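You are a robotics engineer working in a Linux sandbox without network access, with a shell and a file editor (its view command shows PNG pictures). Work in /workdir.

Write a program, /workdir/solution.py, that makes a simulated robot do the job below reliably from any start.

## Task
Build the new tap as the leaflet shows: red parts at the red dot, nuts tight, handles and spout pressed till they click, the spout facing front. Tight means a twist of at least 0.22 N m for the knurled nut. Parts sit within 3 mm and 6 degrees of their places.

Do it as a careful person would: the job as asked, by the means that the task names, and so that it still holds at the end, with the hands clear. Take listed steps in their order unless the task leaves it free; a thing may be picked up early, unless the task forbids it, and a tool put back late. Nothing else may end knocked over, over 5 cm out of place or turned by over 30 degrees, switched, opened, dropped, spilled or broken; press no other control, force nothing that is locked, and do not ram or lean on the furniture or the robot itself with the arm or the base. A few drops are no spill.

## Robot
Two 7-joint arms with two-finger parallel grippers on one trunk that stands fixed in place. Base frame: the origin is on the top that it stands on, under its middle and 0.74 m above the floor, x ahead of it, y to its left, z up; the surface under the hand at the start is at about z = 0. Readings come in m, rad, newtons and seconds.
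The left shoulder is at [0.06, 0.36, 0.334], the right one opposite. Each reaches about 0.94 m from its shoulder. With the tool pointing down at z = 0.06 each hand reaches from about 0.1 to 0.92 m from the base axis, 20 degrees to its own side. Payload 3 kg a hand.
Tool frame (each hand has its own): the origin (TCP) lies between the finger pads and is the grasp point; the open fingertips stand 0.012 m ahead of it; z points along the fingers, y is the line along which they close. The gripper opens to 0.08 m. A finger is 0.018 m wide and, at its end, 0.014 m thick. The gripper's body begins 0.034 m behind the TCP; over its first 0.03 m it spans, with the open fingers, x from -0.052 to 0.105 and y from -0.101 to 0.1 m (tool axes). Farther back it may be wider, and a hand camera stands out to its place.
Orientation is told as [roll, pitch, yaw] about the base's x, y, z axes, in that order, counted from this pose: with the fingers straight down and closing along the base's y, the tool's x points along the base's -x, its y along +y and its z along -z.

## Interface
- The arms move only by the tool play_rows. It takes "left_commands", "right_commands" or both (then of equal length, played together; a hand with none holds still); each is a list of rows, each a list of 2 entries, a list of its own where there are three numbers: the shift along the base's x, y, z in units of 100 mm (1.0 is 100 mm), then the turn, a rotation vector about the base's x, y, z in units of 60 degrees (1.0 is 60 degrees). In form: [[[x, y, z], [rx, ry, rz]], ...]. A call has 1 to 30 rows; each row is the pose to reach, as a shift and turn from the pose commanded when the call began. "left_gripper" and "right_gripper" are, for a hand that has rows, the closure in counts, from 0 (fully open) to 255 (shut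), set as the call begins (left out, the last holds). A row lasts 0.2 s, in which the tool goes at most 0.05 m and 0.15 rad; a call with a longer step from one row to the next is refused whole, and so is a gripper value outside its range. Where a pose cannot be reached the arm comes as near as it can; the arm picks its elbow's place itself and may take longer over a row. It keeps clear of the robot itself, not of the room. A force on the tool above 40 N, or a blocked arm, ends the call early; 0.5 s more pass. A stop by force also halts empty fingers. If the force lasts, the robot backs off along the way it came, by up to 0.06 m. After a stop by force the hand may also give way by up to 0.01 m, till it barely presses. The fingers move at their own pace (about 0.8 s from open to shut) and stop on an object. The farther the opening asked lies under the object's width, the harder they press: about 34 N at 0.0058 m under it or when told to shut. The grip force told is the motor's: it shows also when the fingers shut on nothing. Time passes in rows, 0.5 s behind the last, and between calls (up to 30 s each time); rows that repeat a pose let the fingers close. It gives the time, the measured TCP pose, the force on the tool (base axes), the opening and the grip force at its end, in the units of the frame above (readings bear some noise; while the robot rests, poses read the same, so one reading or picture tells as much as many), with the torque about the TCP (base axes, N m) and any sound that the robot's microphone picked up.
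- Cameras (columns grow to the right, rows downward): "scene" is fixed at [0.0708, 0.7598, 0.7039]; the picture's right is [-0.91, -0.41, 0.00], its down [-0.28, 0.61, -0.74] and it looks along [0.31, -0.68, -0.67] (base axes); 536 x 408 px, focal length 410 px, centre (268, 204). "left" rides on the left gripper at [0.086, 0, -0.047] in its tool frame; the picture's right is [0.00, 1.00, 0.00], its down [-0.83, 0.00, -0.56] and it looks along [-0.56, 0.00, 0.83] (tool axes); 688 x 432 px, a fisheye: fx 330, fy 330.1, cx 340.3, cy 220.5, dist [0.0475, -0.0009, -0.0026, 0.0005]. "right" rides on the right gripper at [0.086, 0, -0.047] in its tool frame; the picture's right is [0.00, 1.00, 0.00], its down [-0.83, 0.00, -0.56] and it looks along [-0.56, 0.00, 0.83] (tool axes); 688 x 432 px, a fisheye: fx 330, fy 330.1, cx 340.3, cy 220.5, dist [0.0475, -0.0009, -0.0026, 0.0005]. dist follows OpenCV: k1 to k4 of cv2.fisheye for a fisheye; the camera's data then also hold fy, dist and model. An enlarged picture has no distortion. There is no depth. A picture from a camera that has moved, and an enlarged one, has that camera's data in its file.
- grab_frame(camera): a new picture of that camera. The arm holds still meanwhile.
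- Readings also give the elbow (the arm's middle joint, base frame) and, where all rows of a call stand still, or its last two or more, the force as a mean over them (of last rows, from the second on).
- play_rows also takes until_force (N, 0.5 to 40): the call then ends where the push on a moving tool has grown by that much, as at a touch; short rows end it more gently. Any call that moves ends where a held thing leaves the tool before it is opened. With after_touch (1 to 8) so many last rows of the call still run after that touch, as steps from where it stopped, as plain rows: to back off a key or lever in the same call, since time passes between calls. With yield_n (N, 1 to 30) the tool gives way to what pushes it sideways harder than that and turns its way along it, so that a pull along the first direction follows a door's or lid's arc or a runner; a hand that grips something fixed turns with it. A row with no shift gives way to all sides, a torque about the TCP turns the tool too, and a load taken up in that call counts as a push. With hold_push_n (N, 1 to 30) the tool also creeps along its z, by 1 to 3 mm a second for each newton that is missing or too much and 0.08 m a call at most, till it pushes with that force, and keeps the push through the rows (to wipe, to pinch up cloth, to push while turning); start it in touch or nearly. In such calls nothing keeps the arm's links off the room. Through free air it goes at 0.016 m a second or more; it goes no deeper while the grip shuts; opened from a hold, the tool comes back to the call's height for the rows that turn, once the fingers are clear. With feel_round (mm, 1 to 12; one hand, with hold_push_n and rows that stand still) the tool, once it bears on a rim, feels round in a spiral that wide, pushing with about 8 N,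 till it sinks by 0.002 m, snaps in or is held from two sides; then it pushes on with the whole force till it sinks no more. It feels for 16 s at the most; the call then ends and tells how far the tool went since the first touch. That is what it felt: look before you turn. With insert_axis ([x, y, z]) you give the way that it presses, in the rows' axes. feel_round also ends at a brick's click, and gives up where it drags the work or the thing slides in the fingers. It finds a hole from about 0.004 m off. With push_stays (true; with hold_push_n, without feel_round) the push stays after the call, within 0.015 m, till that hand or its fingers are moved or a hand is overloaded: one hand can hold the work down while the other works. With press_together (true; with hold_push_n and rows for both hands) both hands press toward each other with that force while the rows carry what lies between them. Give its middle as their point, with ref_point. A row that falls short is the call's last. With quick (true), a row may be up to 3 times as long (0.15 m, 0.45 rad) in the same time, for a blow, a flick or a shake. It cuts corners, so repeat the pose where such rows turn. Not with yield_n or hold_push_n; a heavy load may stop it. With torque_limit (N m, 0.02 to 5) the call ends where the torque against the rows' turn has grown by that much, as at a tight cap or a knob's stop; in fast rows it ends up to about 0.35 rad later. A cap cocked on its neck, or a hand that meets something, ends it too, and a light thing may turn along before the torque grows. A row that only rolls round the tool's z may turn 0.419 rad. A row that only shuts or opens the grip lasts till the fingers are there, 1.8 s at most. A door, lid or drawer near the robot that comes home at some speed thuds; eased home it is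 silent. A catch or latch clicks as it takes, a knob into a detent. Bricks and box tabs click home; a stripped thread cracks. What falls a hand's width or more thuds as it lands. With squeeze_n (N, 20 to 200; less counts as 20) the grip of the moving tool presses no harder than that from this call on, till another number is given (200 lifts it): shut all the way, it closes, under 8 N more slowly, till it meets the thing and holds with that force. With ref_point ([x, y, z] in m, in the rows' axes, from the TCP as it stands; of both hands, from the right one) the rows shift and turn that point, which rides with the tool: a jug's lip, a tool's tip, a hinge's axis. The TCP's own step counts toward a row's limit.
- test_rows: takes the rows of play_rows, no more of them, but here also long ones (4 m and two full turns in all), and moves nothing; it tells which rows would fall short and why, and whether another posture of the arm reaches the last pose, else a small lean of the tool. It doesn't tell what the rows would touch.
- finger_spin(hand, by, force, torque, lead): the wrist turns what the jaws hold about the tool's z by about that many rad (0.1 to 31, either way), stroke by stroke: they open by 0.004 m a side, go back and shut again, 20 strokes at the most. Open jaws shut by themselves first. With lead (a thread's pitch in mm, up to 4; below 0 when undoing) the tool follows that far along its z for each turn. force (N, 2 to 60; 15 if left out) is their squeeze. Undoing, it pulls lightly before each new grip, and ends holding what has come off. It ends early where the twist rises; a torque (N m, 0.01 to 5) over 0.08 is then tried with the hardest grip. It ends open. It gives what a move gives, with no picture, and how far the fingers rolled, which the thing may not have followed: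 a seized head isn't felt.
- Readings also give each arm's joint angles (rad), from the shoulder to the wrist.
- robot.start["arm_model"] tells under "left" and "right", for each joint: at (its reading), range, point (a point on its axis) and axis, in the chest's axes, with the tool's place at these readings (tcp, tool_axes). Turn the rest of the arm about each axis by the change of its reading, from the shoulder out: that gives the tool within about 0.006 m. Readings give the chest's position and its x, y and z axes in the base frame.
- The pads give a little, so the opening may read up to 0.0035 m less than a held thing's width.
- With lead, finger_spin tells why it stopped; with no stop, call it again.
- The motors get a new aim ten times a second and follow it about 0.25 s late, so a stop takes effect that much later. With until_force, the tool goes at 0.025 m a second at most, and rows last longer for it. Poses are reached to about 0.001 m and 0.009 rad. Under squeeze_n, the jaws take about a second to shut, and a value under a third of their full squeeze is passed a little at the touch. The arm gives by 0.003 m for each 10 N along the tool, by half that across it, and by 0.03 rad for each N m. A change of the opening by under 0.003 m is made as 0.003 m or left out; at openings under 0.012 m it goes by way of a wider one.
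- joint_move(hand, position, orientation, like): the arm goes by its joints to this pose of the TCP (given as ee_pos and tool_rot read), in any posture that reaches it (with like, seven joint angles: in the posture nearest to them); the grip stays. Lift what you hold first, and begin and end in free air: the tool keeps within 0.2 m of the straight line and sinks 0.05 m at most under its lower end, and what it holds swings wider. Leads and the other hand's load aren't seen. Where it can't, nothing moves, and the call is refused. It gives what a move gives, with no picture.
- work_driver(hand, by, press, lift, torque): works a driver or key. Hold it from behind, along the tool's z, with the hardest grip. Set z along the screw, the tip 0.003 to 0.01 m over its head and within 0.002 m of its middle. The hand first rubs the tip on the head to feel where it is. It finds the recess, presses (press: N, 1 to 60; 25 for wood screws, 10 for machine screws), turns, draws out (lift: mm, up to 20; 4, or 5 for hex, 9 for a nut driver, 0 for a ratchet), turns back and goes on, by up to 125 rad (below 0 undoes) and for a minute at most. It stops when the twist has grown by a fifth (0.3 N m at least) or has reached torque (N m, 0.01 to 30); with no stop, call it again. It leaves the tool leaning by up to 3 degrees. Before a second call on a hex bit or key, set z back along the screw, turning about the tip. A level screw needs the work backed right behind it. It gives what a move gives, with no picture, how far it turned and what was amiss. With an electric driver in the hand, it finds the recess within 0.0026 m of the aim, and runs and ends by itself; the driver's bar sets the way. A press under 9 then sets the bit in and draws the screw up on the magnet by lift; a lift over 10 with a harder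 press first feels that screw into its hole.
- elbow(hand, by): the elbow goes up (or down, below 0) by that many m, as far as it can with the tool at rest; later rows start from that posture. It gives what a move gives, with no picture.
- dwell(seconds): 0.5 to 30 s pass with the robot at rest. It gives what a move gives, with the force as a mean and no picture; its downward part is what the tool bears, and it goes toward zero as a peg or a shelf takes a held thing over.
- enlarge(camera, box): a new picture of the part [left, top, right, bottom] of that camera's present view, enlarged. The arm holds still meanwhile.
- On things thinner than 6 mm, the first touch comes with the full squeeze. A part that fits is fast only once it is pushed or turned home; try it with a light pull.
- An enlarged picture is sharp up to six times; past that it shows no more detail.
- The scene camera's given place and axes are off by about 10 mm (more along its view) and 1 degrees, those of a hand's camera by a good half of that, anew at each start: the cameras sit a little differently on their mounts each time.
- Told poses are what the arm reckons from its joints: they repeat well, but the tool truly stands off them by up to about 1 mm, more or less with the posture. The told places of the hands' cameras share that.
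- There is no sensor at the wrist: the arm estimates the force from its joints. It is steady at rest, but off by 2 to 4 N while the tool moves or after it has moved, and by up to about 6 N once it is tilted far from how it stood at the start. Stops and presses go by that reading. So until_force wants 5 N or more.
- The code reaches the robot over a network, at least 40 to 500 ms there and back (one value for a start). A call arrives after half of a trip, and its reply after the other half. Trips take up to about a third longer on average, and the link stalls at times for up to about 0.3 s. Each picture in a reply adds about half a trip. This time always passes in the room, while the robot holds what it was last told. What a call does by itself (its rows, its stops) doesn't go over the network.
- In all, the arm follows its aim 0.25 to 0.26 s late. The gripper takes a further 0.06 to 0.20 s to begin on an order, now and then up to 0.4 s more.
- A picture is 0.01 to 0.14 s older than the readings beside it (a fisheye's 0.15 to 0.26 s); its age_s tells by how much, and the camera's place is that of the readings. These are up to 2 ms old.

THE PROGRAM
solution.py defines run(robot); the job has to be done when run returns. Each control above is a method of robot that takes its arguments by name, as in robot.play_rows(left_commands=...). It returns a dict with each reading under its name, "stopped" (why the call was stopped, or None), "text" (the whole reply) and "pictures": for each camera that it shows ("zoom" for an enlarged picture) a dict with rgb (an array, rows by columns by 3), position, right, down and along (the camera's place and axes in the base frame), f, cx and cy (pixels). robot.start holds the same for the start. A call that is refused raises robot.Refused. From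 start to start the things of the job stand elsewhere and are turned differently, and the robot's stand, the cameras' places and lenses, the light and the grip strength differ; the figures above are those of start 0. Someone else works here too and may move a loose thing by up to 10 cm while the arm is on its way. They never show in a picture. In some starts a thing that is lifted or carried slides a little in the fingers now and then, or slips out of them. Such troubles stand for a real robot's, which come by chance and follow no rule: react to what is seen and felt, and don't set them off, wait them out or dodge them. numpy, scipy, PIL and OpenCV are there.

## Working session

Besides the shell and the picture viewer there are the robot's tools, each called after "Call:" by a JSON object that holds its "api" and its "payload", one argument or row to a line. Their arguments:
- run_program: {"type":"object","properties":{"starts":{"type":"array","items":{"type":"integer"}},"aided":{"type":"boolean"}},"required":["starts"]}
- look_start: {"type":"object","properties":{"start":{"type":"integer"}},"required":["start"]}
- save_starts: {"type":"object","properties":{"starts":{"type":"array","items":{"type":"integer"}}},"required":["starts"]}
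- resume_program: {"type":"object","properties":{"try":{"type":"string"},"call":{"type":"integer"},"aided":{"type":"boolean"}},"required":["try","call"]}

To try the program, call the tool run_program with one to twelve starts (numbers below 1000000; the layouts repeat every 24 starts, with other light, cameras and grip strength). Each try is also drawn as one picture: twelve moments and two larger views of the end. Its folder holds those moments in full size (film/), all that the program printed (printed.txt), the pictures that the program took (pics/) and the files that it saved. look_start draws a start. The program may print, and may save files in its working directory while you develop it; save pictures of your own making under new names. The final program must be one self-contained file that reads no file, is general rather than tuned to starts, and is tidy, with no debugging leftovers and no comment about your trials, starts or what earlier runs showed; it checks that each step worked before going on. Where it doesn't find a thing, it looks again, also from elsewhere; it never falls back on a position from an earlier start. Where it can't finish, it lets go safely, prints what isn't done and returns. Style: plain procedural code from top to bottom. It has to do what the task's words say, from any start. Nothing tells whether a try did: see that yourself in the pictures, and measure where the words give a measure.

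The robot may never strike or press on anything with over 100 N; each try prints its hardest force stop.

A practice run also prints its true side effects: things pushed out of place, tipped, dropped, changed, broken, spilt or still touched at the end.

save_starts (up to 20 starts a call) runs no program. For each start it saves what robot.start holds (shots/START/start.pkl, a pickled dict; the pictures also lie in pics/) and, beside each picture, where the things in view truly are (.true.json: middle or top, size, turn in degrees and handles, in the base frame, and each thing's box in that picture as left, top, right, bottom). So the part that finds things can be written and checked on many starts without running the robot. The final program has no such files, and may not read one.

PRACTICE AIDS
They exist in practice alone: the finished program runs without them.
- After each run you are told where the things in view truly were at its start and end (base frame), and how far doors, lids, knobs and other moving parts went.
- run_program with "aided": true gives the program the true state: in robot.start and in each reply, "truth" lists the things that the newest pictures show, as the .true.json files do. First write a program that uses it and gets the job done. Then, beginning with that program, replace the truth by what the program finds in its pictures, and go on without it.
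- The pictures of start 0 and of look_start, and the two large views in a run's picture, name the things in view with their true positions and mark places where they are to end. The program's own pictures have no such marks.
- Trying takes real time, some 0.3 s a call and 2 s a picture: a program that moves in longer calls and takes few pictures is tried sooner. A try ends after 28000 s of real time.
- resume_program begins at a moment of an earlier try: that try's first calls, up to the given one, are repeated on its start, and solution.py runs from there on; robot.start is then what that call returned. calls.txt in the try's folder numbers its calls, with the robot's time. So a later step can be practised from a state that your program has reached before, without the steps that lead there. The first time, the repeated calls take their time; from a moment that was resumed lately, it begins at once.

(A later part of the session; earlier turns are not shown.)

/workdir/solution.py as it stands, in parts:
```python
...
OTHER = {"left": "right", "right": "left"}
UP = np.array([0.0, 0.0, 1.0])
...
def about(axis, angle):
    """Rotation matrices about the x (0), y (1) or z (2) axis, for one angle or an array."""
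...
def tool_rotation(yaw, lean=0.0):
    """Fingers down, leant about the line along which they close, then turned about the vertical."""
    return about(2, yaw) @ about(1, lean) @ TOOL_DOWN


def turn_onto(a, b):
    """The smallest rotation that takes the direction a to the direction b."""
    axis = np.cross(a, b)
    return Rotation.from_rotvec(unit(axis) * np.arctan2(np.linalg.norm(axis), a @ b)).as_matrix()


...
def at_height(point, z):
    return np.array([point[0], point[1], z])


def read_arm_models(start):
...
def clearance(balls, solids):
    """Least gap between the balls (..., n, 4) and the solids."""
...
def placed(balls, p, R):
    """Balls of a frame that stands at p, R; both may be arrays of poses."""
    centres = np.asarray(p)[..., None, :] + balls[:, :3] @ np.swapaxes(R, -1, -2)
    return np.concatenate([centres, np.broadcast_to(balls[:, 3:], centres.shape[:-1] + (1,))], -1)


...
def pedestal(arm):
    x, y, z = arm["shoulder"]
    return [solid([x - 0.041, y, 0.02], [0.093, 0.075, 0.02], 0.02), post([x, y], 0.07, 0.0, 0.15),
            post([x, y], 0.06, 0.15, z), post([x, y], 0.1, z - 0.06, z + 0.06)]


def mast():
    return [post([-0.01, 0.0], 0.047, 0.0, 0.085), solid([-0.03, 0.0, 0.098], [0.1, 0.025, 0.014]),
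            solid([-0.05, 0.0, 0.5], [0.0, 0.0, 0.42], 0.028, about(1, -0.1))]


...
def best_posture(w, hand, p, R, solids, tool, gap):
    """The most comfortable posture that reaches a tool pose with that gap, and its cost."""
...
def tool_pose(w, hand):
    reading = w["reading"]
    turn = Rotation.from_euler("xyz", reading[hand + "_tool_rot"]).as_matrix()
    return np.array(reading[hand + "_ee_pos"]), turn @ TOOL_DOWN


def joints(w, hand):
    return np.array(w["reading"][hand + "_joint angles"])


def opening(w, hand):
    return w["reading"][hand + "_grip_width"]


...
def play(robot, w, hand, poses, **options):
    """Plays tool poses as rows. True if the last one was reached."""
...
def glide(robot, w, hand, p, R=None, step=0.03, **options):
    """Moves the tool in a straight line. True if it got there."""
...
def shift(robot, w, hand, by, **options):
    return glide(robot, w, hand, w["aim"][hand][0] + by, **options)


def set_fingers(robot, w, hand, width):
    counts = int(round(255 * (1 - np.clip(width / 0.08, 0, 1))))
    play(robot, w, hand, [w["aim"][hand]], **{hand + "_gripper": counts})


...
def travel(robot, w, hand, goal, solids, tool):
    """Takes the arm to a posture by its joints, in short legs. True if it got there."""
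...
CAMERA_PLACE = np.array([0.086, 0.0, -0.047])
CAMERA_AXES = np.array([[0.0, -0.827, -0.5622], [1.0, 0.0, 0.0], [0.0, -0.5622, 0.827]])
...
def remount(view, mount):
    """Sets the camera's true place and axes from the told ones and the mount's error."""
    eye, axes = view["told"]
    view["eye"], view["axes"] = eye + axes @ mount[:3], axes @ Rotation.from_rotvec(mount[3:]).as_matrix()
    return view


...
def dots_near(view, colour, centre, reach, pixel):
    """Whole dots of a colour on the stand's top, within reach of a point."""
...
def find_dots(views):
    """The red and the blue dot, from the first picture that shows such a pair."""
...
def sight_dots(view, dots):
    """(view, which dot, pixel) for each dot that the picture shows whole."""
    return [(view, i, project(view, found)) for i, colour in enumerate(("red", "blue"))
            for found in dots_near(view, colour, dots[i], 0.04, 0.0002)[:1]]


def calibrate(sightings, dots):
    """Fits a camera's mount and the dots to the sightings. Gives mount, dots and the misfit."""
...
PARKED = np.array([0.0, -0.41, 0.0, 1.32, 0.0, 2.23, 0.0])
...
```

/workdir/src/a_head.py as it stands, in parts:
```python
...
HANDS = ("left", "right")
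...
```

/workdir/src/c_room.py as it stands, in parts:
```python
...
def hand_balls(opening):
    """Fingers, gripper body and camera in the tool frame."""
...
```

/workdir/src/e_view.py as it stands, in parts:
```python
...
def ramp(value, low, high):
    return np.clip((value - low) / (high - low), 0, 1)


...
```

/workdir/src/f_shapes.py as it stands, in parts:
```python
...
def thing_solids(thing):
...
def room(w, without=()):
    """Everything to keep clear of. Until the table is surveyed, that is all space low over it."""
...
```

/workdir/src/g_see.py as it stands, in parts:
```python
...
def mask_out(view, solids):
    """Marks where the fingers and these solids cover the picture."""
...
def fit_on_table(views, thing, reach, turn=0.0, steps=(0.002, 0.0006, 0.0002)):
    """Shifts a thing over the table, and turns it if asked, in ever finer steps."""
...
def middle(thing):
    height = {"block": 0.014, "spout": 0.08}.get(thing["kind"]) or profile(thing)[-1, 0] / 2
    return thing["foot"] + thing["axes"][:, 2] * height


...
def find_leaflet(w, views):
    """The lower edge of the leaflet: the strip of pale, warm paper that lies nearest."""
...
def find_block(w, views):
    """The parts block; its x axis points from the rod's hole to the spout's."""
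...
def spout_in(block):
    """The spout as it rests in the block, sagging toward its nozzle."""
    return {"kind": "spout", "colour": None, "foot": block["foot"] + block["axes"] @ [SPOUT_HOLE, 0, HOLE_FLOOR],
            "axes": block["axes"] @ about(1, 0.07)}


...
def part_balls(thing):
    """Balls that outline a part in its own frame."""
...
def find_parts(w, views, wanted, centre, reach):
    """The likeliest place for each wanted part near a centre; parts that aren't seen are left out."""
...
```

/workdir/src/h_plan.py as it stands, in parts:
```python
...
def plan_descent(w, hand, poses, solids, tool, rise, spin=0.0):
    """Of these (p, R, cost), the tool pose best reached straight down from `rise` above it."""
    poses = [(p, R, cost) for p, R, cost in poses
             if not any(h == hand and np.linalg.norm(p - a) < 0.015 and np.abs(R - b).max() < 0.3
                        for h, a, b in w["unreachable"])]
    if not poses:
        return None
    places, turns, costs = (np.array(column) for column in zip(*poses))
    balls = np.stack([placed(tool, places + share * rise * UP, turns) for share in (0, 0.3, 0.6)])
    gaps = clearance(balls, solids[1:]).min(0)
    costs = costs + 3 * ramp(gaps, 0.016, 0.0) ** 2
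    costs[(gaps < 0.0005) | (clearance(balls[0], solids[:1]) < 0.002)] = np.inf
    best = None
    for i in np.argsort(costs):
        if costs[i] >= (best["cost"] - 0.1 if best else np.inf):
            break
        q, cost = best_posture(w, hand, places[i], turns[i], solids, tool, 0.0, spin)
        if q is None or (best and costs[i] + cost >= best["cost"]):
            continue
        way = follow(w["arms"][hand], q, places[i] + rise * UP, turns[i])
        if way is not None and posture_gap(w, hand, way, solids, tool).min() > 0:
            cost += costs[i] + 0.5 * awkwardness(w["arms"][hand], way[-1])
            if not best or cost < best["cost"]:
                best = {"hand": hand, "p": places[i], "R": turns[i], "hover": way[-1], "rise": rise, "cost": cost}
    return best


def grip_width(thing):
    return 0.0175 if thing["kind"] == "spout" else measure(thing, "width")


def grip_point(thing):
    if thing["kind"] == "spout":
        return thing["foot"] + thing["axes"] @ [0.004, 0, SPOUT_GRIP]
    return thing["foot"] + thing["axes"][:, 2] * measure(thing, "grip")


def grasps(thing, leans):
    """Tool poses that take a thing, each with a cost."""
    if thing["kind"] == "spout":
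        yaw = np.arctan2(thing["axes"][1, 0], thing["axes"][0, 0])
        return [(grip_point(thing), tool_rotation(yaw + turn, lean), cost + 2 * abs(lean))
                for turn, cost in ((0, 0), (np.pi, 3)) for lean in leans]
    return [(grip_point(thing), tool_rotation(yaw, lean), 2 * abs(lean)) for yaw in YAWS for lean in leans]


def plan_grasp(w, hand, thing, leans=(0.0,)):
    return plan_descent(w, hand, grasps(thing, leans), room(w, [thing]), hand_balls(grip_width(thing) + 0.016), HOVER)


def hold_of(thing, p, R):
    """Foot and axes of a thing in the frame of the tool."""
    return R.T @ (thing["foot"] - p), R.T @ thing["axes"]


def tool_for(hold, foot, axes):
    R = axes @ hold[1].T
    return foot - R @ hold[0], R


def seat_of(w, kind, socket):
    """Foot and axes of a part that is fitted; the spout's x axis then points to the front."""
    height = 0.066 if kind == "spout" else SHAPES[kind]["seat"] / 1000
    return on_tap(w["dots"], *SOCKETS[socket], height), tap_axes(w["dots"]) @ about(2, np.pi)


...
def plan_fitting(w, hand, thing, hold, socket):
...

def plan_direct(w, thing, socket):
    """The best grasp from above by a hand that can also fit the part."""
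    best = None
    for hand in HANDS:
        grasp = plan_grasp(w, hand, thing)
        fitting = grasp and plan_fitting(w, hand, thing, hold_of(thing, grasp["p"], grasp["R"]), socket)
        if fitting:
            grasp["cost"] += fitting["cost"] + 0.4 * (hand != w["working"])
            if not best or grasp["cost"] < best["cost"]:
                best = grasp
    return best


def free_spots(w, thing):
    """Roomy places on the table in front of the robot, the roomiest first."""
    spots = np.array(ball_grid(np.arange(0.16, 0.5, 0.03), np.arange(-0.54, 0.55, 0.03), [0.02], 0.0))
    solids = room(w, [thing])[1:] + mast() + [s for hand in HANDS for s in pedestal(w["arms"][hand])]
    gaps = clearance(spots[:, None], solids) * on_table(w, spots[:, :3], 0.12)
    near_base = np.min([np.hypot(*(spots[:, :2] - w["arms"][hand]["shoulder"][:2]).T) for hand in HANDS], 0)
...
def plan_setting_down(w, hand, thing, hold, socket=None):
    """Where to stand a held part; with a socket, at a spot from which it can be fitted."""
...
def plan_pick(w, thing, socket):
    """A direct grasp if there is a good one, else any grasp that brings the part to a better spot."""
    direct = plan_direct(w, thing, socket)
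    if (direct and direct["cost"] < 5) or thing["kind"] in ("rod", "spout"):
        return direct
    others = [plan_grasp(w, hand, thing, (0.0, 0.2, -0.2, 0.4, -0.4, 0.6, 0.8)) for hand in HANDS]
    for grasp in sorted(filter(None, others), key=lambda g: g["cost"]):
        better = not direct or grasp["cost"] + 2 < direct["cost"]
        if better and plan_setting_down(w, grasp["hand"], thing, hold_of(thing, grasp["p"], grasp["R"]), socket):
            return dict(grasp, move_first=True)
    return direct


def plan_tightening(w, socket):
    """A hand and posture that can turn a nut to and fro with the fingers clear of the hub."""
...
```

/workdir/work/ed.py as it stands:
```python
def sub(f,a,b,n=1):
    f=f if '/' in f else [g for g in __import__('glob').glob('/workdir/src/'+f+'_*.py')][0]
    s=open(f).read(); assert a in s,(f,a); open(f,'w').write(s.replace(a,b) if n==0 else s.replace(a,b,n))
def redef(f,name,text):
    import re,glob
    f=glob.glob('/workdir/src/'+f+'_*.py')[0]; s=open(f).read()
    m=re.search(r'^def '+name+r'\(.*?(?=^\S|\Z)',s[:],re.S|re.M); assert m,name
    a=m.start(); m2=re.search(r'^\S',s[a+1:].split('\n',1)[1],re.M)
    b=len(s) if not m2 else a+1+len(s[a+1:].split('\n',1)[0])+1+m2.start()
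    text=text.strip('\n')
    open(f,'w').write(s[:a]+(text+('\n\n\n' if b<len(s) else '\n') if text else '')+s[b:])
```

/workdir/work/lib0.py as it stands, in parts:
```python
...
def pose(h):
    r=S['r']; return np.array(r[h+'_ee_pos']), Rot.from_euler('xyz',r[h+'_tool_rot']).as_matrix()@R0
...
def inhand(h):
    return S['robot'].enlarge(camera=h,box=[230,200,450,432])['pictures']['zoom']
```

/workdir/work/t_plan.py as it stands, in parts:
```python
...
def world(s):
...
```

```bash
cd /workdir && python3 - <<'E'
exec(open('/workdir/work/ed.py').read())
sub('h','costs = costs + 3 * ramp(gaps, 0.016, 0.0) ** 2','costs = costs + 3 * ramp(gaps, np.clip(gaps.max(), 0.002, 0.016), 0.0) ** 2')
E
cat > /tmp/t.py <<'E'
import sys; sys.argv=sys.argv[:1]
exec(open('/workdir/work/t_plan.py').read())
for s in (17,10,6,1,18):
    w=world(s); 
    for kind,sock in [(k,c) for k in('valve','nut','shroud','handle') for c in('red','blue')]+[('rod','rod')]:
        t=[t for t in w['things'] if t['kind']==kind and t['state']=='loose' and t['colour'] in(None,sock)][0]
        f,a=seat_of(w,kind,sock); t.update(foot=f,axes=a,state='fitted',socket=sock)
    t=[t for t in w['things'] if t['kind']=='spout'][0]
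    for hand in HANDS:
        o=[]
        for p,R,c in grasps(t,(0,-0.2,-0.4,0.2,0.4)):
            g=plan_descent(w,hand,[(p,R,0)],room(w,[t]),hand_balls(0.034),HOVER); f=plan_fitting(w,hand,t,hold_of(t,p,R),'spout')
            o.append('%s/%s'%tuple('-' if x is None else '%.1f'%x['cost'] for x in (g,f)))
        print(s,hand,o)
E
python3 /tmp/t.py
```

```text
17 left ['-/0.2', '-/0.3', '-/0.3', '-/0.3', '-/0.3', '-/0.2', '-/0.2', '-/0.3', '-/0.2', '-/0.2']
17 right ['-/1.9', '0.4/0.5', '1.5/0.4', '0.3/4.9', '0.3/5.4', '-/1.7', '-/5.4', '-/5.5', '0.4/0.3', '0.7/0.1']
10 left ['0.3/-', '0.2/-', '0.2/0.4', '-/1.1', '-/1.1', '0.9/-', '-/1.1', '-/1.1', '0.7/-', '0.7/0.2']
10 right ['-/0.3', '-/0.4', '3.5/0.4', '-/0.4', '1.8/0.8', '2.9/0.2', '2.7/0.3', '2.0/0.8', '2.7/0.2', '2.3/0.2']
6 left ['-/0.2', '-/0.3', '-/0.3', '-/0.3', '-/0.3', '-/0.2', '-/0.2', '-/0.3', '-/0.2', '-/0.2']
6 right ['0.2/2.3', '0.4/0.9', '1.2/0.4', '0.2/-', '0.3/-', '0.3/2.0', '0.4/-', '0.7/-', '0.3/0.7', '0.6/0.2']
1 left ['-/0.3', '-/0.3', '1.0/0.3', '-/0.3', '-/0.3', '-/0.2', '-/0.2', '-/0.4', '-/0.2', '3.5/0.2']
1 right ['0.4/0.4', '1.1/0.4', '1.4/0.4', '0.4/1.1', '0.5/2.1', '0.3/0.2', '0.4/1.0', '0.6/2.0', '0.3/0.2', '0.3/0.1']
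18 left ['0.2/1.6', '0.2/0.5', '0.3/0.4', '0.2/2.6', '0.2/-', '0.9/1.4', '2.0/2.7', '2.9/-', '0.5/0.3', '0.4/0.2']
18 right ['-/0.3', '-/0.3', '2.0/0.3', '1.8/0.3', '1.9/0.4', '0.2/0.2', '0.3/0.2', '1.1/0.4', '0.2/0.2', '-/0.2']
```

```bash
cd /workdir && python3 - <<'E'
exec(open('/workdir/work/ed.py').read())
redef('h','plan_grasp','''
def plan_grasp(w, hand, thing, poses):
    solids = room(w, [] if thing["kind"] == "spout" else [thing])
    return plan_descent(w, hand, poses, solids, hand_balls(grip_width(thing) + 0.016), HOVER)
''')
redef('h','plan_direct','''
def plan_direct(w, thing, socket):
    """The best grasp by a hand that can go on to fit the part."""
    if thing["kind"] == "spout":
        choices = [[pose] for pose in grasps(thing, (0.0, -0.2, -0.4, 0.2, 0.4))]
    else:
        choices = [grasps(thing, [lean]) for lean in ((0.0, 0.3, -0.3) if thing["kind"] == "rod" else (0.0,))]
    best = None
    for hand in HANDS:
        for poses in choices:
            grasp = plan_grasp(w, hand, thing, poses)
            fitting = grasp and plan_fitting(w, hand, thing, hold_of(thing, grasp["p"], grasp["R"]), socket)
            if fitting:
                grasp["cost"] += fitting["cost"] + 0.4 * (hand != w["working"])
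                if not best or grasp["cost"] < best["cost"]:
                    best = grasp
    return best
''')
sub('h','others = [plan_grasp(w, hand, thing, (0.0, 0.2, -0.2, 0.4, -0.4, 0.6, 0.8)) for hand in HANDS]','others = [plan_grasp(w, hand, thing, grasps(thing, (0.0, 0.2, -0.2, 0.4, -0.4, 0.6, 0.8))) for hand in HANDS]')
sub('h','direct["cost"] < 5','direct["cost"] < 3.5')
sub('h','cost + 2 * abs(lean))\n                for turn','cost + 2 * abs(lean + 0.1))\n                for turn')
E
cat > src/i_survey.py <<'E'


# ---------------------------------------------------------------------------------------------
# Looking round
# ---------------------------------------------------------------------------------------------

def carried_balls(w, hand):
    """The hand and what it holds, in the tool frame."""
    balls = hand_balls(opening(w, hand))
    held = [t for t in w["things"] if t["state"] == "held" and t["hand"] == hand]
    return np.concatenate([balls] + [placed(part_balls(t), *t["hold"]) for t in held])


def move_arm(robot, w, hand, goal):
    """Takes an arm to a posture; where no way is clear, it rises a little and tries again."""
    for _ in range(3):
        if travel(robot, w, hand, goal, room(w), carried_balls(w, hand)):
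            return True
        if "held thing left" in w["reading"]["text"]:
            return False
        shift(robot, w, hand, 0.04 * UP)
    return False


def park(robot, w, hand):
    return np.abs(joints(w, hand) - PARKED).max() < 0.3 or move_arm(robot, w, hand, PARKED)


def go_to(robot, w, hand, goal):
    w["working"] = hand
    return park(robot, w, OTHER[hand]) and move_arm(robot, w, hand, goal)


def view_from(robot, w, hands, poses, point, reach):
    """A picture of a point from the most comfortable of these tool poses, or None."""
    options = [best_posture(w, hand, p, R, room(w), hand_balls(0.08), 0.012) + (hand,)
               for hand in hands for p, R in poses]
    q, _, hand = min(options, key=lambda option: option[1] + 0.5 * (option[2] != w["working"]))
    if q is None or not go_to(robot, w, hand, q):
        return None
    return photograph(robot, w, hand, point, reach)


def aimed_at(point, distance, yaw, lean):
    """The tool pose whose camera looks straight at a point."""
    R = tool_rotation(yaw, lean)
    return point - R @ (CAMERA_PLACE + distance * CAMERA_AXES[:, 2]), R


def overview(robot, w, hand, places):
    """Wide pictures of the table, one from high over each place."""
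    R = tool_rotation(0.0, 0.4)
    views = [view_from(robot, w, [hand], [(at_height(place, 0.55) - R @ CAMERA_PLACE, R)], at_height(place, 0.0), 0.4)
             for place in places]
    return [view for view in views if view]


def calibrate_camera(robot, w, hand, views):
    """Looks at the dots from several sides and fits how the camera truly sits on its mount."""
    side = 1 if hand == "left" else -1
    between = w["dots"].mean(0)
    sightings = [s for view in views for s in sight_dots(view, w["dots"])]
    for yaw, lean in ((0, 0), (1.5, 0), (1.5, 0.9), (3, 0), (0, 0.9), (-1.5, 0.9), (-1.5, 0)):
        poses = [aimed_at(between, 0.27 + extra, turn - side * yaw, lean + 2 * extra)
                 if lean else (between + (0.16 + extra) * UP, tool_rotation(turn - side * yaw, tilt))
                 for turn in (0, 0.3, -0.3) for extra, tilt in ((0.0, 0.0), (0.04, 0.35), (0.04, -0.2))]
        for first in (0, 1, 2):
            view = view_from(robot, w, [hand], poses[first::3], between, 0.1)
            if view:
                sightings += sight_dots(view, w["dots"])
                break
    if len(sightings) < 8:
        return False
    w["mounts"][hand], dots, misfit = calibrate(sightings, w["dots"])
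    log(w, "calibrated", hand, len(sightings), np.round(dots[:, :2].ravel() * 1000, 1), round(misfit * 1000, 2))
    w["dots"] = dots if hand == HANDS[0] else (w["dots"] + dots) / 2
    for view in views:
        remount(view, w["mounts"][hand])
    return misfit < 0.0015


def rest_in_block(w):
    """Puts the rod and the spout that are still in the block where the block now is."""
    block = w["block"]
    for thing in w["things"]:
        if thing.get("in_block"):
            thing.update(spout_in(block) if thing["kind"] == "spout" else
                         {"foot": block["foot"] + block["axes"] @ [ROD_HOLE, 0, HOLE_FLOOR], "axes": block["axes"]})
            thing["state"] = "loose"


def take_stock(w, views):
    """Finds what is still missing in these pictures. True once nothing is."""
    w["leaflet"] = w["leaflet"] or find_leaflet(w, views)
    if w["block"] is None:
        w["block"] = find_block(w, views)
        if w["block"] is not None:
            rest_in_block(w)
    missing = [t for t in w["things"] if t["state"] == "missing" and not t.get("in_block")]
    found = find_parts(w, views, missing, np.zeros(3), 2.0) if missing else []
    return len(found) == len(missing) and w["leaflet"] is not None and w["block"] is not None


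def survey(robot, w):
    """Finds the dots, calibrates both cameras and finds the things. True if the job can begin."""
    views = []
    for hand, side in zip(HANDS, (1, -1)):
        own = overview(robot, w, hand, [(0.3, side * y) for y in (-0.12, 0.42, 0.16)])
        for place in ((0.3, 0.0), (0.4, 0.25), (0.4, -0.25), (0.3, -0.35)):
            w["dots"] = find_dots(own) if w["dots"] is None else w["dots"]
            if w["dots"] is None:
                own += overview(robot, w, hand, [place])
        if w["dots"] is None or not calibrate_camera(robot, w, hand, own):
            return False
        views += own
    if not take_stock(w, views):
        for hand, side in (("right", -1), ("left", 1)):
            views += overview(robot, w, hand, [(0.2, side * 0.1), (0.42, side * 0.2), (0.42, side * 0.5)])
        take_stock(w, views)
    w["surveyed"] = w["leaflet"] is not None and w["block"] is not None
    log(w, "survey", errors(w))
    return w["surveyed"]


def search(robot, w, thing):
    """Looks for a missing thing: near where it was last, then over the whole table."""
    if thing.get("in_block"):
        w["block"], last = None, w["block"]
    views = []
    for yaws in (YAWS[::3], YAWS[::3] + 0.4):
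        centre = at_height(thing["foot"], 0.0) if "foot" in thing else w["dots"].mean(0)
        poses = [aimed_at(centre, 0.34 + 0.06 * len(views), yaw, lean) for yaw in yaws for lean in (0.3, 0.6, 0.9)]
        views += filter(None, [view_from(robot, w, HANDS, poses, centre, 0.17 + 0.1 * len(views))])
        if views and take_stock(w, views):
            return
    for hand, side in zip(HANDS, (1, -1)):
        views += overview(robot, w, hand, [(0.3, side * 0.1), (0.3, side * 0.45), (0.42, side * 0.25)])
    take_stock(w, views)
    if w["block"] is None:
        w["block"] = last
E
cat > src/j_job.py <<'E'


# ---------------------------------------------------------------------------------------------
# Handling
# ---------------------------------------------------------------------------------------------

def close_view(robot, w, hand, thing, reach):
    """A picture of a thing, with whatever stands in front of it masked out."""
    view = photograph(robot, w, hand, middle(thing), reach)
    if thing["kind"] in ("rod", "spout"):
        return mask_out(view, [])
    points = placed(part_balls(thing), thing["foot"], thing["axes"])[:, None]
    sight = (points + (np.append(view["eye"], 0) - points) * np.linspace(0.02, 1, 40)[:, None]).reshape(-1, 4)
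    sight[:, 3] = 0
    others = room(w, [thing] + stack_under(w, thing))[3:] + mast() + [s for h in HANDS for s in pedestal(w["arms"][h])]
    return mask_out(view, [s for s in others if thing["state"] == "loose" and clearance(sight, [s]) < 0])


def stack_under(w, thing):
    return [t for t in w["things"] if t["state"] == "fitted" and t["socket"] == thing.get("socket")]


def look_closely(robot, w, hand, thing):
    """Measures a loose thing from just above it. False if it is no longer there."""
    if thing.get("in_block"):
        view = mask_out(photograph(robot, w, hand, middle(w["block"]), 0.11), [])
        block = fit_on_table([view], w["block"], 0.01, 0.05)
        log(w, "block", round(block["score"], 2), errors(w, block), view=view, thing=block)
        if block["score"] < 0.25:
            return False
        w["block"] = block
        rest_in_block(w)
        pivot = thing["foot"] + 0.011 * thing["axes"][:, 2]
        view = close_view(robot, w, hand, thing, 0.05 if thing["kind"] == "rod" else 0.1)
        sway = np.array([0.07, 0.07, 0]) if thing["kind"] == "rod" else np.array([0.03, 0, 0.25])
        seen = fit([view], thing, [0, 0, 0, *sway], [0.01] * 6, 0.0007, block["axes"], pivot)
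        seen = fit([view], seen, [0, 0, 0, *(0.01 * (sway > 0))], [0.0025] * 6, 0.0003, block["axes"], pivot)
    else:
        view = close_view(robot, w, hand, thing, 0.045)
        seen = fit_on_table([view], thing, 0.012)
    log(w, "close", round(seen["score"], 2), errors(w, seen), view=view, thing=seen)
    if seen["score"] < 0.22:
        return False
    thing.update(seen)
    return True


def holds(w, hand, thing):
    return abs(opening(w, hand) - grip_width(thing)) < 0.0045


def held_pose(w, thing):
    """The held thing where the tool now has it."""
    p, R = tool_pose(w, thing["hand"])
    return dict(thing, foot=p + R @ thing["hold"][0], axes=R @ thing["hold"][1])


def lose(robot, w, hand, thing):
    """Gives a thing up as missing and gets the hand clear."""
    if thing["state"] == "held":
        thing.update(held_pose(w, thing))
    log(w, "LOST", errors(w, thing))
    thing["state"] = "missing"
    set_fingers(robot, w, hand, max(opening(w, hand), grip_width(thing)) + 0.012)
    if w["aim"][hand][0][2] < 0.2:
        shift(robot, w, hand, 0.06 * UP)


def pick_up(robot, w, thing, plan):
    """Takes a loose thing and lifts it. True if the hand then holds it."""
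    hand, before = plan["hand"], grip_point(thing)
    if not go_to(robot, w, hand, plan["hover"]):
        w["unreachable"].append((hand, plan["p"], plan["R"]))
        return False
    set_fingers(robot, w, hand, grip_width(thing) + 0.016)
    if not look_closely(robot, w, hand, thing):
        thing["state"] = "missing"
        return False
    p, R = grip_point(thing), plan["R"]
    if np.linalg.norm(p - before) > 0.007:
        return False
    if thing["kind"] == "spout":
        R = min((pose[1] for pose in grasps(thing, [np.arcsin(R[2, 0])])), key=lambda r: np.abs(r - R).max())
    if not (glide(robot, w, hand, p + 0.045 * UP, R) and glide(robot, w, hand, p, step=0.005, until_force=7)):
        log(w, "descent failed", text=True)
        if "out of reach" in w["reading"]["text"]:
            w["unreachable"].append((hand, plan["p"], plan["R"]))
        glide(robot, w, hand, p + HOVER * UP, R)
        return False
    set_fingers(robot, w, hand, 0.0)
    if not holds(w, hand, thing):
        lose(robot, w, hand, thing)
        return False
    foot, axes = hold_of(thing, *tool_pose(w, hand))
    aside = hold_of(dict(thing, foot=p), *tool_pose(w, hand))[0][1]
    thing.update(state="held", hand=hand, hold=(foot - [0, aside, 0], axes))
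    log(w, "gripped", opening(w, hand), w["reading"][hand + "_gripper_force"], "off", np.round((tool_pose(w, hand)[0] - p) * 1000, 1), inhand=thing)
    if thing.get("in_block") and not draw_from_block(robot, w, hand, thing):
        return False
    shift(robot, w, hand, HOVER * UP)
    log(w, "lifted", opening(w, hand), inhand=thing)
    if not holds(w, hand, thing):
        lose(robot, w, hand, thing)
    return thing["state"] == "held"


def draw_from_block(robot, w, hand, thing):
    """Sets the rod or the spout upright in its hole and draws it out, leaving the block behind."""
    now = held_pose(w, thing)
    pivot = now["foot"] + 0.011 * now["axes"][:, 2]
    p, R = tool_for(thing["hold"], pivot - 0.011 * UP, turn_onto(now["axes"][:, 2], UP) @ now["axes"])
    for rock in (0.0, 0.02, -0.02):
        tilt = Rotation.from_rotvec(rock * w["block"]["axes"][:, 1]).as_matrix()
        glide(robot, w, hand, pivot + tilt @ (p - pivot), tilt @ R, step=0.003)
        shift(robot, w, hand, 0.03 * UP, step=0.004, until_force=8)
        if not holds(w, hand, thing):
            lose(robot, w, hand, thing)
            return False
        view = mask_out(photograph(robot, w, hand, middle(w["block"]), 0.11), thing_solids(held_pose(w, thing)))
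        block = fit_on_table([view], w["block"], 0.004, 0.03)
        log(w, "drawn", round(block["score"], 2), errors(w, block), view=view, thing=block, inhand=thing)
        if block["score"] > 0.25:
            thing["in_block"] = False
            return True
        shift(robot, w, hand, -0.03 * UP, step=0.004, until_force=8)
    lose(robot, w, hand, thing)
    return False


def let_go(robot, w, hand, thing, rise):
    set_fingers(robot, w, hand, opening(w, hand) + 0.01)
    shift(robot, w, hand, rise * UP)


def set_down(robot, w, thing, socket=None):
    """Stands a held part on a free spot of the table."""
    hand = thing["hand"]
    plan = plan_setting_down(w, hand, thing, thing["hold"], socket) or plan_setting_down(w, hand, thing, thing["hold"])
    if plan and go_to(robot, w, hand, plan["hover"]) and holds(w, hand, thing):
        glide(robot, w, hand, plan["p"] + 0.012 * UP)
        glide(robot, w, hand, plan["p"] - 0.004 * UP, step=0.002, until_force=5)
    if not plan or not holds(w, hand, thing):
        return lose(robot, w, hand, thing)
    thing.update(foot=at_height(held_pose(w, thing)["foot"], 0.0), axes=np.eye(3), state="loose")
    let_go(robot, w, hand, thing, HOVER)
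    log(w, "set down", errors(w, thing))


def tap_shift(w, view, socket):
    """How far off the arm's reckoning has the tap in this posture, by the nearest dot in view."""
    order = (1, 0) if socket == "blue" else (0, 1)
    for i in order:
        for dot in dots_near(view, ("red", "blue")[i], w["dots"][i], 0.015, 0.0002):
            return dot - w["dots"][i]
    return np.zeros(3)


def height_left(w, thing, socket):
    return held_pose(w, thing)["foot"][2] - seat_of(w, thing["kind"], socket)[0][2]


def push(robot, w, hand, force, seconds, **options):
    play(robot, w, hand, [w["aim"][hand]] * int(seconds / 0.2), hold_push_n=force, **options)
    w["aim"][hand] = tool_pose(w, hand)


def lower_in(robot, w, thing, socket):
    """Lowers a held part to its seat, feeling for the hole where it lands on a rim."""
    hand = thing["hand"]
    for attempt in range(3):
        shift(robot, w, hand, -(height_left(w, thing, socket) + 0.004) * UP, step=0.003, until_force=6)
        log(w, "lowered", round(height_left(w, thing, socket) * 1000, 1), inhand=thing, force=hand)
        if not holds(w, hand, thing) or height_left(w, thing, socket) < 0.002:
            break
        if attempt < 2:
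            push(robot, w, hand, 10, 1, feel_round=3, insert_axis=[0, 0, -1])
            log(w, "felt", round(height_left(w, thing, socket) * 1000, 1), inhand=thing, force=hand, text=True)
    return holds(w, hand, thing) and height_left(w, thing, socket) < 0.002


def press_home(robot, w, thing, socket):
    """Presses a held handle or spout down till it clicks."""
    hand = thing["hand"]
    w["clicked"] = False
    shift(robot, w, hand, -height_left(w, thing, socket) * UP, step=0.002, until_force=6)
    log(w, "touched", round(height_left(w, thing, socket) * 1000, 1), inhand=thing, force=hand)
    for force in (18, 28, 28):
        push(robot, w, hand, force, 1, feel_round=2, insert_axis=[0, 0, -1])
        log(w, "pressed", force, round(height_left(w, thing, socket) * 1000, 1), inhand=thing, force=hand, text=True)
        if w["clicked"] or not holds(w, hand, thing):
            break
    return w["clicked"]


def put_in(robot, w, thing, socket):
    """Carries a held part to the tap and fits it. True if it then sits in its place."""
    hand = thing["hand"]
    plan = plan_fitting(w, hand, thing, thing["hold"], socket)
    arrived = plan and go_to(robot, w, hand, plan["hover"])
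    if not holds(w, hand, thing):
        lose(robot, w, hand, thing)
        return False
    if not arrived:
        set_down(robot, w, thing, socket)
        return False
    foot, axes = seat_of(w, thing["kind"], socket)
    view = photograph(robot, w, hand, foot + 0.04 * UP, 0.12)
    correction = tap_shift(w, view, socket)
    log(w, "over", np.round(correction * 1000, 1), view=view, thing=held_pose(w, thing), inhand=thing)
    glide(robot, w, hand, plan["p"] + correction + (plan["rise"] - 0.014) * UP, step=0.005)
    log(w, "aligned", np.round((tool_pose(w, hand)[0] - w["aim"][hand][0]) * 1000, 1), inhand=thing)
    seated = (press_home if thing["kind"] in ("handle", "spout") else lower_in)(robot, w, thing, socket)
    if not seated and holds(w, hand, thing):
        glide(robot, w, hand, plan["p"] + plan["rise"] * UP, step=0.01)
        set_down(robot, w, thing, socket)
        return False
    thing.update(state="fitted", socket=socket, foot=foot, axes=axes)
    let_go(robot, w, hand, thing, HOVER)
    view = close_view(robot, w, hand, thing, 0.07)
    seen = fit([view], dict(thing, foot=foot + tap_shift(w, view, socket)), [0, 0, 0.02, 0, 0, 0], [0.0004] * 6, 0.0007)
    log(w, "FITTED", thing["kind"], round(seen["score"], 2), round((seen["foot"][2] - foot[2]) * 1000, 1), errors(w, thing), view=view, thing=seen)
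    return True


def fit_part(robot, w, kind, socket):
    """Fetches and fits one part, looking for it anew whenever it isn't where it was."""
    for _ in range(10):
        spare = [t for t in w["things"] if t["kind"] == kind and t["colour"] in (None, socket) and t["state"] != "fitted"]
        thing = min(spare, key=lambda t: t["state"] != "loose")
        if thing["state"] == "missing":
            search(robot, w, thing)
            continue
        plan = plan_pick(w, thing, socket)
        log(w, "PLAN", kind, socket, plan and (plan["hand"], round(plan["cost"], 1), plan.get("move_first"), np.round(plan["hover"], 1)))
        if plan is None:
            thing["state"] = "missing"
        elif pick_up(robot, w, thing, plan):
            if plan.get("move_first"):
                set_down(robot, w, thing, socket)
            elif put_in(robot, w, thing, socket):
                return True
    return False


def twist(w, hand):
    return w["reading"][hand + "_torque"][2]


def tighten(robot, w, socket):
    """Turns a nut down stroke by stroke, then on till it holds a firm twist."""
    plan = plan_tightening(w, socket)
    if plan is None or not go_to(robot, w, plan["hand"], plan["hover"]):
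        return False
    hand, R = plan["hand"], plan["R"]
    set_fingers(robot, w, hand, 0.044)
    p = plan["p"] + tap_shift(w, photograph(robot, w, hand, plan["p"] - 0.03 * UP, 0.1), socket)
    glide(robot, w, hand, p, step=0.005, until_force=7)
    idle = []
    for stroke in range(25):
        level = p - min(0.0003 * stroke, 0.0035) * UP
        glide(robot, w, hand, level, about(2, STROKE) @ R)
        set_fingers(robot, w, hand, 0.0)
        free = glide(robot, w, hand, level - 0.0004 * UP, about(2, -STROKE) @ R, torque_limit=0.3)
        log(w, "stroke", stroke, free, twist(w, hand), opening(w, hand), nut=socket, quiet=free)
        if not free:
            break
        idle.append(twist(w, hand))
        set_fingers(robot, w, hand, 0.044)
    rises = []
    for _ in range(16):
        play(robot, w, hand, [(w["aim"][hand][0], about(2, -0.04) @ w["aim"][hand][1])] * 3)
        rises.append(twist(w, hand) - np.median(idle))
        if len(rises) > 1 and np.mean(rises[-2:]) > 0.38:
            break
    set_fingers(robot, w, hand, 0.044)
    log(w, "TIGHT", np.round(idle, 2), np.round(rises, 2), twist(w, hand), nut=socket)
    shift(robot, w, hand, HOVER * UP)
    for thing in w["things"]:
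        if thing["kind"] == "nut" and thing.get("socket") == socket:
            thing["foot"] = at_height(thing["foot"], 0.078)
    return np.mean(rises[-2:]) > 0.28


# ---------------------------------------------------------------------------------------------
# The job
# ---------------------------------------------------------------------------------------------

STEPS = [(kind, side) for kind in ("valve", "nut", "shroud", "handle") for side in ("red", "blue")]
STEPS += [("rod", "rod"), ("spout", "spout")]


def new_world(start):
    things = [{"kind": kind, "colour": colour, "state": "missing"} for kind, colour in ROUND_PARTS]
    things += [{"kind": kind, "colour": None, "state": "missing", "in_block": True} for kind in ("rod", "spout")]
    w = {"reading": start, "arms": read_arm_models(start), "lenses": start["pictures"], "white": {},
         "mounts": {hand: np.zeros(6) for hand in HANDS}, "dots": None, "block": None, "leaflet": None,
         "things": things, "surveyed": False, "working": HANDS[0], "unreachable": [], "clicked": False}
    w["aim"] = {hand: tool_pose(w, hand) for hand in HANDS}
    return w


def run(robot):
    w = new_world(robot.start)
    left_to_do = list(STEPS)
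    if survey(robot, w):
        for kind, socket in STEPS:
            if not fit_part(robot, w, kind, socket) or (kind == "nut" and not tighten(robot, w, socket)):
                break
            left_to_do.pop(0)
    for hand in HANDS:
        park(robot, w, hand)
    print("Not done: " + ", ".join(map(" ".join, left_to_do)) if left_to_do else "The tap is built.")
E
cat > work/z_dev.py <<'E'


import pickle as _pk, time as _time
np.set_printoptions(precision=3, suppress=True, linewidth=250)
_NAMES = {"valve": "valve", "nut": "nut", "shroud": "shroud", "handle": "handle", "rod": "rod", "spout": "spout", "block": "block"}
_DEV = {"views": [], "n": 0, "w": None, "states": {}}

def _truth(w, thing):
    c = [t for t in w["reading"].get("truth", []) if thing["kind"] in t["name"] and (thing.get("colour") or "") in t["name"]]
    return min(c, key=lambda t: np.linalg.norm(t["centre"] - middle(thing))) if c else None

def errors(w, thing=None):
    if thing is None:
        return " ".join("%s:%s" % (t["kind"][:2], "MISSING" if t["state"] == "missing" else "%.2f" % t.get("score", 0)) for t in w["things"])
    t = _truth(w, thing)
    if t is None:
        return "notruth"
    if thing["kind"] == "spout":
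        c = thing["foot"] + thing["axes"] @ [0.0405, 0, 0.0795]
    else:
        c = middle(thing)
    tilt = np.degrees(np.arccos(np.clip(thing["axes"][2, 2], -1, 1)))
    s = "err%s" % np.round((np.array(t["centre"]) - c) * 1000, 1)
    if t["tilt"] or tilt > 0.5:
        s += " tilt%s/%.1f" % (t["tilt"], tilt)
    if thing["kind"] in ("spout", "block"):
        s += " yaw%s/%.1f" % (t["yaw"] - 90 * (thing["kind"] == "spout"), np.degrees(np.arctan2(thing["axes"][1, 0], thing["axes"][0, 0])))
    return s

def log(w, *a, view=None, thing=None, inhand=None, force=None, text=False, nut=None, quiet=False):
    if quiet:
        return
    r = w["reading"]
    a = list(a)
    if inhand is not None and inhand["state"] == "held":
        a.append("hand:" + errors(w, held_pose(w, inhand)))
    if force:
        a.append("F%s" % r[force + "_ft_force"])
    if nut:
        t = _truth(w, dict(kind="nut", foot=seat_of(w, "nut", nut)[0], axes=np.eye(3)))
        a.append(t and (t["yaw"], t["foot_top_z"]))
    if text:
        a += [l[:160] for l in r["text"].split("\n") if not l.startswith(("left_", "right_", "time_s", "chest", "left joints", "right joints", "truth"))]
    if view is not None:
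        v = {k: x for k, x in view.items() if k in ("hand", "tool", "opening", "lens", "told")}
        v["rgb"] = np.round(view["rgb"] * w["white"][view["hand"]]).astype(np.uint8)
        v["jpg"] = cv2.imencode(".png", v.pop("rgb"))[1]
        if "free" in view:
            v["freepng"] = cv2.imencode(".png", view["free"].astype(np.uint8))[1]
        v.update(tag=a[0], thing=thing and dict(thing), truth=r.get("truth"), t=r["time_s"])
        _DEV["views"].append(v)
        a.append("#%d" % (len(_DEV["views"]) - 1))
    _DEV["log"].write(" ".join(map(str, ["%.0f" % r["time_s"]] + a)) + "\n")
    _DEV["log"].flush()

_photograph = photograph
def photograph(robot, w, hand, point, reach):
    view = _photograph(robot, w, hand, point, reach)
    _DEV["w"] = w
    if reach > 0.15:
        log(w, "wide", view=view)
    return view

_take_reading = take_reading
def take_reading(w, hand, reply, p, R):
    ok = _take_reading(w, hand, reply, p, R)
    if "limit" in (reply["stopped"] or "") or "left the tool" in reply["text"] or "out of reach" in reply["text"] or "blocked" in reply["text"] or ("heard" in reply["text"] and "snap" not in reply["text"]):
        log(w, "!!", hand, np.array(reply[hand + "_ee_pos"]), text=True)
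    return ok

_run = run
def run(robot):
    _DEV["log"] = open("log.txt", "w")
    try:
        _run(robot)
    finally:
        w = _DEV["w"]
        _pk.dump({"views": _DEV["views"], "white": w["white"], "mounts": w["mounts"], "w": {k: w[k] for k in ("dots", "block", "leaflet", "things", "arms")}}, open("data.pkl", "wb"))
E
cat > work/mk.sh <<'E'
cd /workdir && cat src/[a-y]_*.py work/z_dev.py > solution.py && python3 -m pyflakes solution.py 2>/dev/null | head; python3 -c "import ast;ast.parse(open('/workdir/solution.py').read())"; wc -l solution.py
E
sh work/mk.sh
```

```text
1575 solution.py
```

Call:
{"api": "run_program", "payload": {
  "starts": [3],
  "aided": true
}}

```text
start 3: the program ran to its end; ended at 393 s after 242 calls; force stops 0; side effects: none; picture: runs/018_start3/film.png
truly, at the start (base frame, m): red valve middle [0.437, 0.126, 0.03], turned -113.0 degrees; chrome shroud middle [0.274, 0.328, 0.018], turned 62.0 degrees; blue valve middle [0.159, 0.149, 0.03], turned 154.0 degrees; chrome shroud middle [0.162, -0.01, 0.018], turned -4.0 degrees; lift rod middle [0.417, -0.192, 0.046], turned -114.0 degrees; knurled nut middle [0.358, 0.165, 0.008], turned -121.0 degrees; red tap handle middle [0.248, -0.345, 0.016], turned -55.0 degrees; knurled nut middle [0.37, 0.34, 0.008], turned -79.0 degrees; blue tap handle middle [0.181, -0.151, 0.016], turned 148.0 degrees; curved spout middle [0.363, -0.31, 0.083], turned -24.0 degrees; leaflet middle [0.617, -0.006, 0.133], turned -87.0 degrees; parts block middle [0.396, -0.236, 0.014], turned -114.0 degrees
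truly, at the end (base frame, m): red valve middle [0.288, 0.037, 0.094], turned 174.0 degrees; chrome shroud middle [0.274, 0.328, 0.018], turned 62.0 degrees; blue valve middle [0.208, 0.14, 0.014], turned 156.0 degrees; chrome shroud middle [0.162, -0.01, 0.018], turned -4.0 degrees; lift rod middle [0.417, -0.192, 0.046], turned -114.0 degrees; knurled nut middle [0.358, 0.165, 0.008], turned -121.0 degrees; red tap handle middle [0.248, -0.345, 0.016], turned -55.0 degrees; knurled nut middle [0.37, 0.34, 0.008], turned -79.0 degrees; blue tap handle middle [0.181, -0.151, 0.016], turned 148.0 degrees; curved spout middle [0.363, -0.31, 0.083], turned -24.0 degrees
Not done: valve blue, nut red, nut blue, shroud red, shroud blue, handle red, handle blue, rod rod, spout spout
```

```bash
cd /workdir && cat $(ls -d runs/* | tail -1)/log.txt | cut -c1-330
```

```text
4 wide #0
7 wide #1
10 wide #2
42 calibrated left 16 [245.7  35.5 249.4 -66.2] 0.23
51 wide #3
55 wide #4
57 wide #5
88 calibrated right 17 [245.   36.1 249.4 -66. ] 0.34
88 survey va:0.34 va:0.20 nu:0.63 nu:0.62 sh:0.37 sh:0.37 ha:0.59 ha:0.54 ro:0.00 sp:0.00
88 PLAN valve red ('right', np.float64(0.2), None, array([ 0.9,  0.5, -0. ,  2. ,  0. ,  0.7, -2.8]))
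101 close 0.49 err[ 0.5 -0.2  0. ] #6
107 gripped 0.0132 31.9 off [ 0.6 -0.1  0.3] hand:err[0.3 0.1 0. ]
108 lifted 0.0132 hand:err[ 0.2 -0.4  0.1]
114 over [0. 0. 0.] hand:err[ 0.2 -0.3  0.2] #7
116 aligned [0.5 0.4 0.1] hand:err[ 0.1 -0.7 -0.1]
119 lowered 0.2 hand:err[ 0.4 -0.8 -0.2] F[0.5, 0.8, 3.3]
121 FITTED valve 0.23 -0.4 err[ 0.7 -0.3  0. ] #8
121 PLAN valve blue ('right', np.float64(0.2), None, array([ 1.5,  0.3, -0.1,  2.3,  0. ,  0.5,  0.3]))
126 close 0.51 err[ 0.3 -0.7  0. ] #9
132 gripped 0.0131 32.2 off [ 0.2  0.7 -0.1] hand:err[ 0.5 -0.8  0. ]
133 !! right [0.159 0.15  0.114] stopped in row 3 (right hand): the held thing left the tool; the commanded pose is now the measured one
133 lifted 0.0 hand:err[ 48.5  -9.1 -89.1] tilt79/0.0
133 LOST err[ 48.5  -9.1 -89.1] tilt79/0.0
137 wide #10
140 wide #11
146 wide #12
149 wide #13
152 wide #14
156 wide #15
159 wide #16
161 wide #17
165 wide #18
168 wide #19
173 wide #20
176 wide #21
178 wide #22
182 wide #23
185 wide #24
188 wide #25
193 wide #26
195 wide #27
201 wide #28
205 wide #29
207 wide #30
212 wide #31
214 wide #32
216 wide #33
221 wide #34
223 wide #35
229 wide #36
232 wide #37
234 wide #38
239 wide #39
241 wide #40
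243 wide #41
248 wide #42
250 wide #43
256 wide #44
259 wide #45
261 wide #46
267 wide #47
269 wide #48
271 wide #49
276 wide #50
278 wide #51
285 wide #52
288 wide #53
291 wide #54
296 wide #55
300 wide #56
302 wide #57
307 wide #58
310 wide #59
316 wide #60
319 wide #61
322 wide #62
326 wide #63
328 wide #64
331 wide #65
336 wide #66
338 wide #67
345 wide #68
348 wide #69
350 wide #70
354 wide #71
357 wide #72
359 wide #73
364 wide #74
366 wide #75
373 wide #76
376 wide #77
379 wide #78
384 wide #79
386 wide #80
389 wide #81
```

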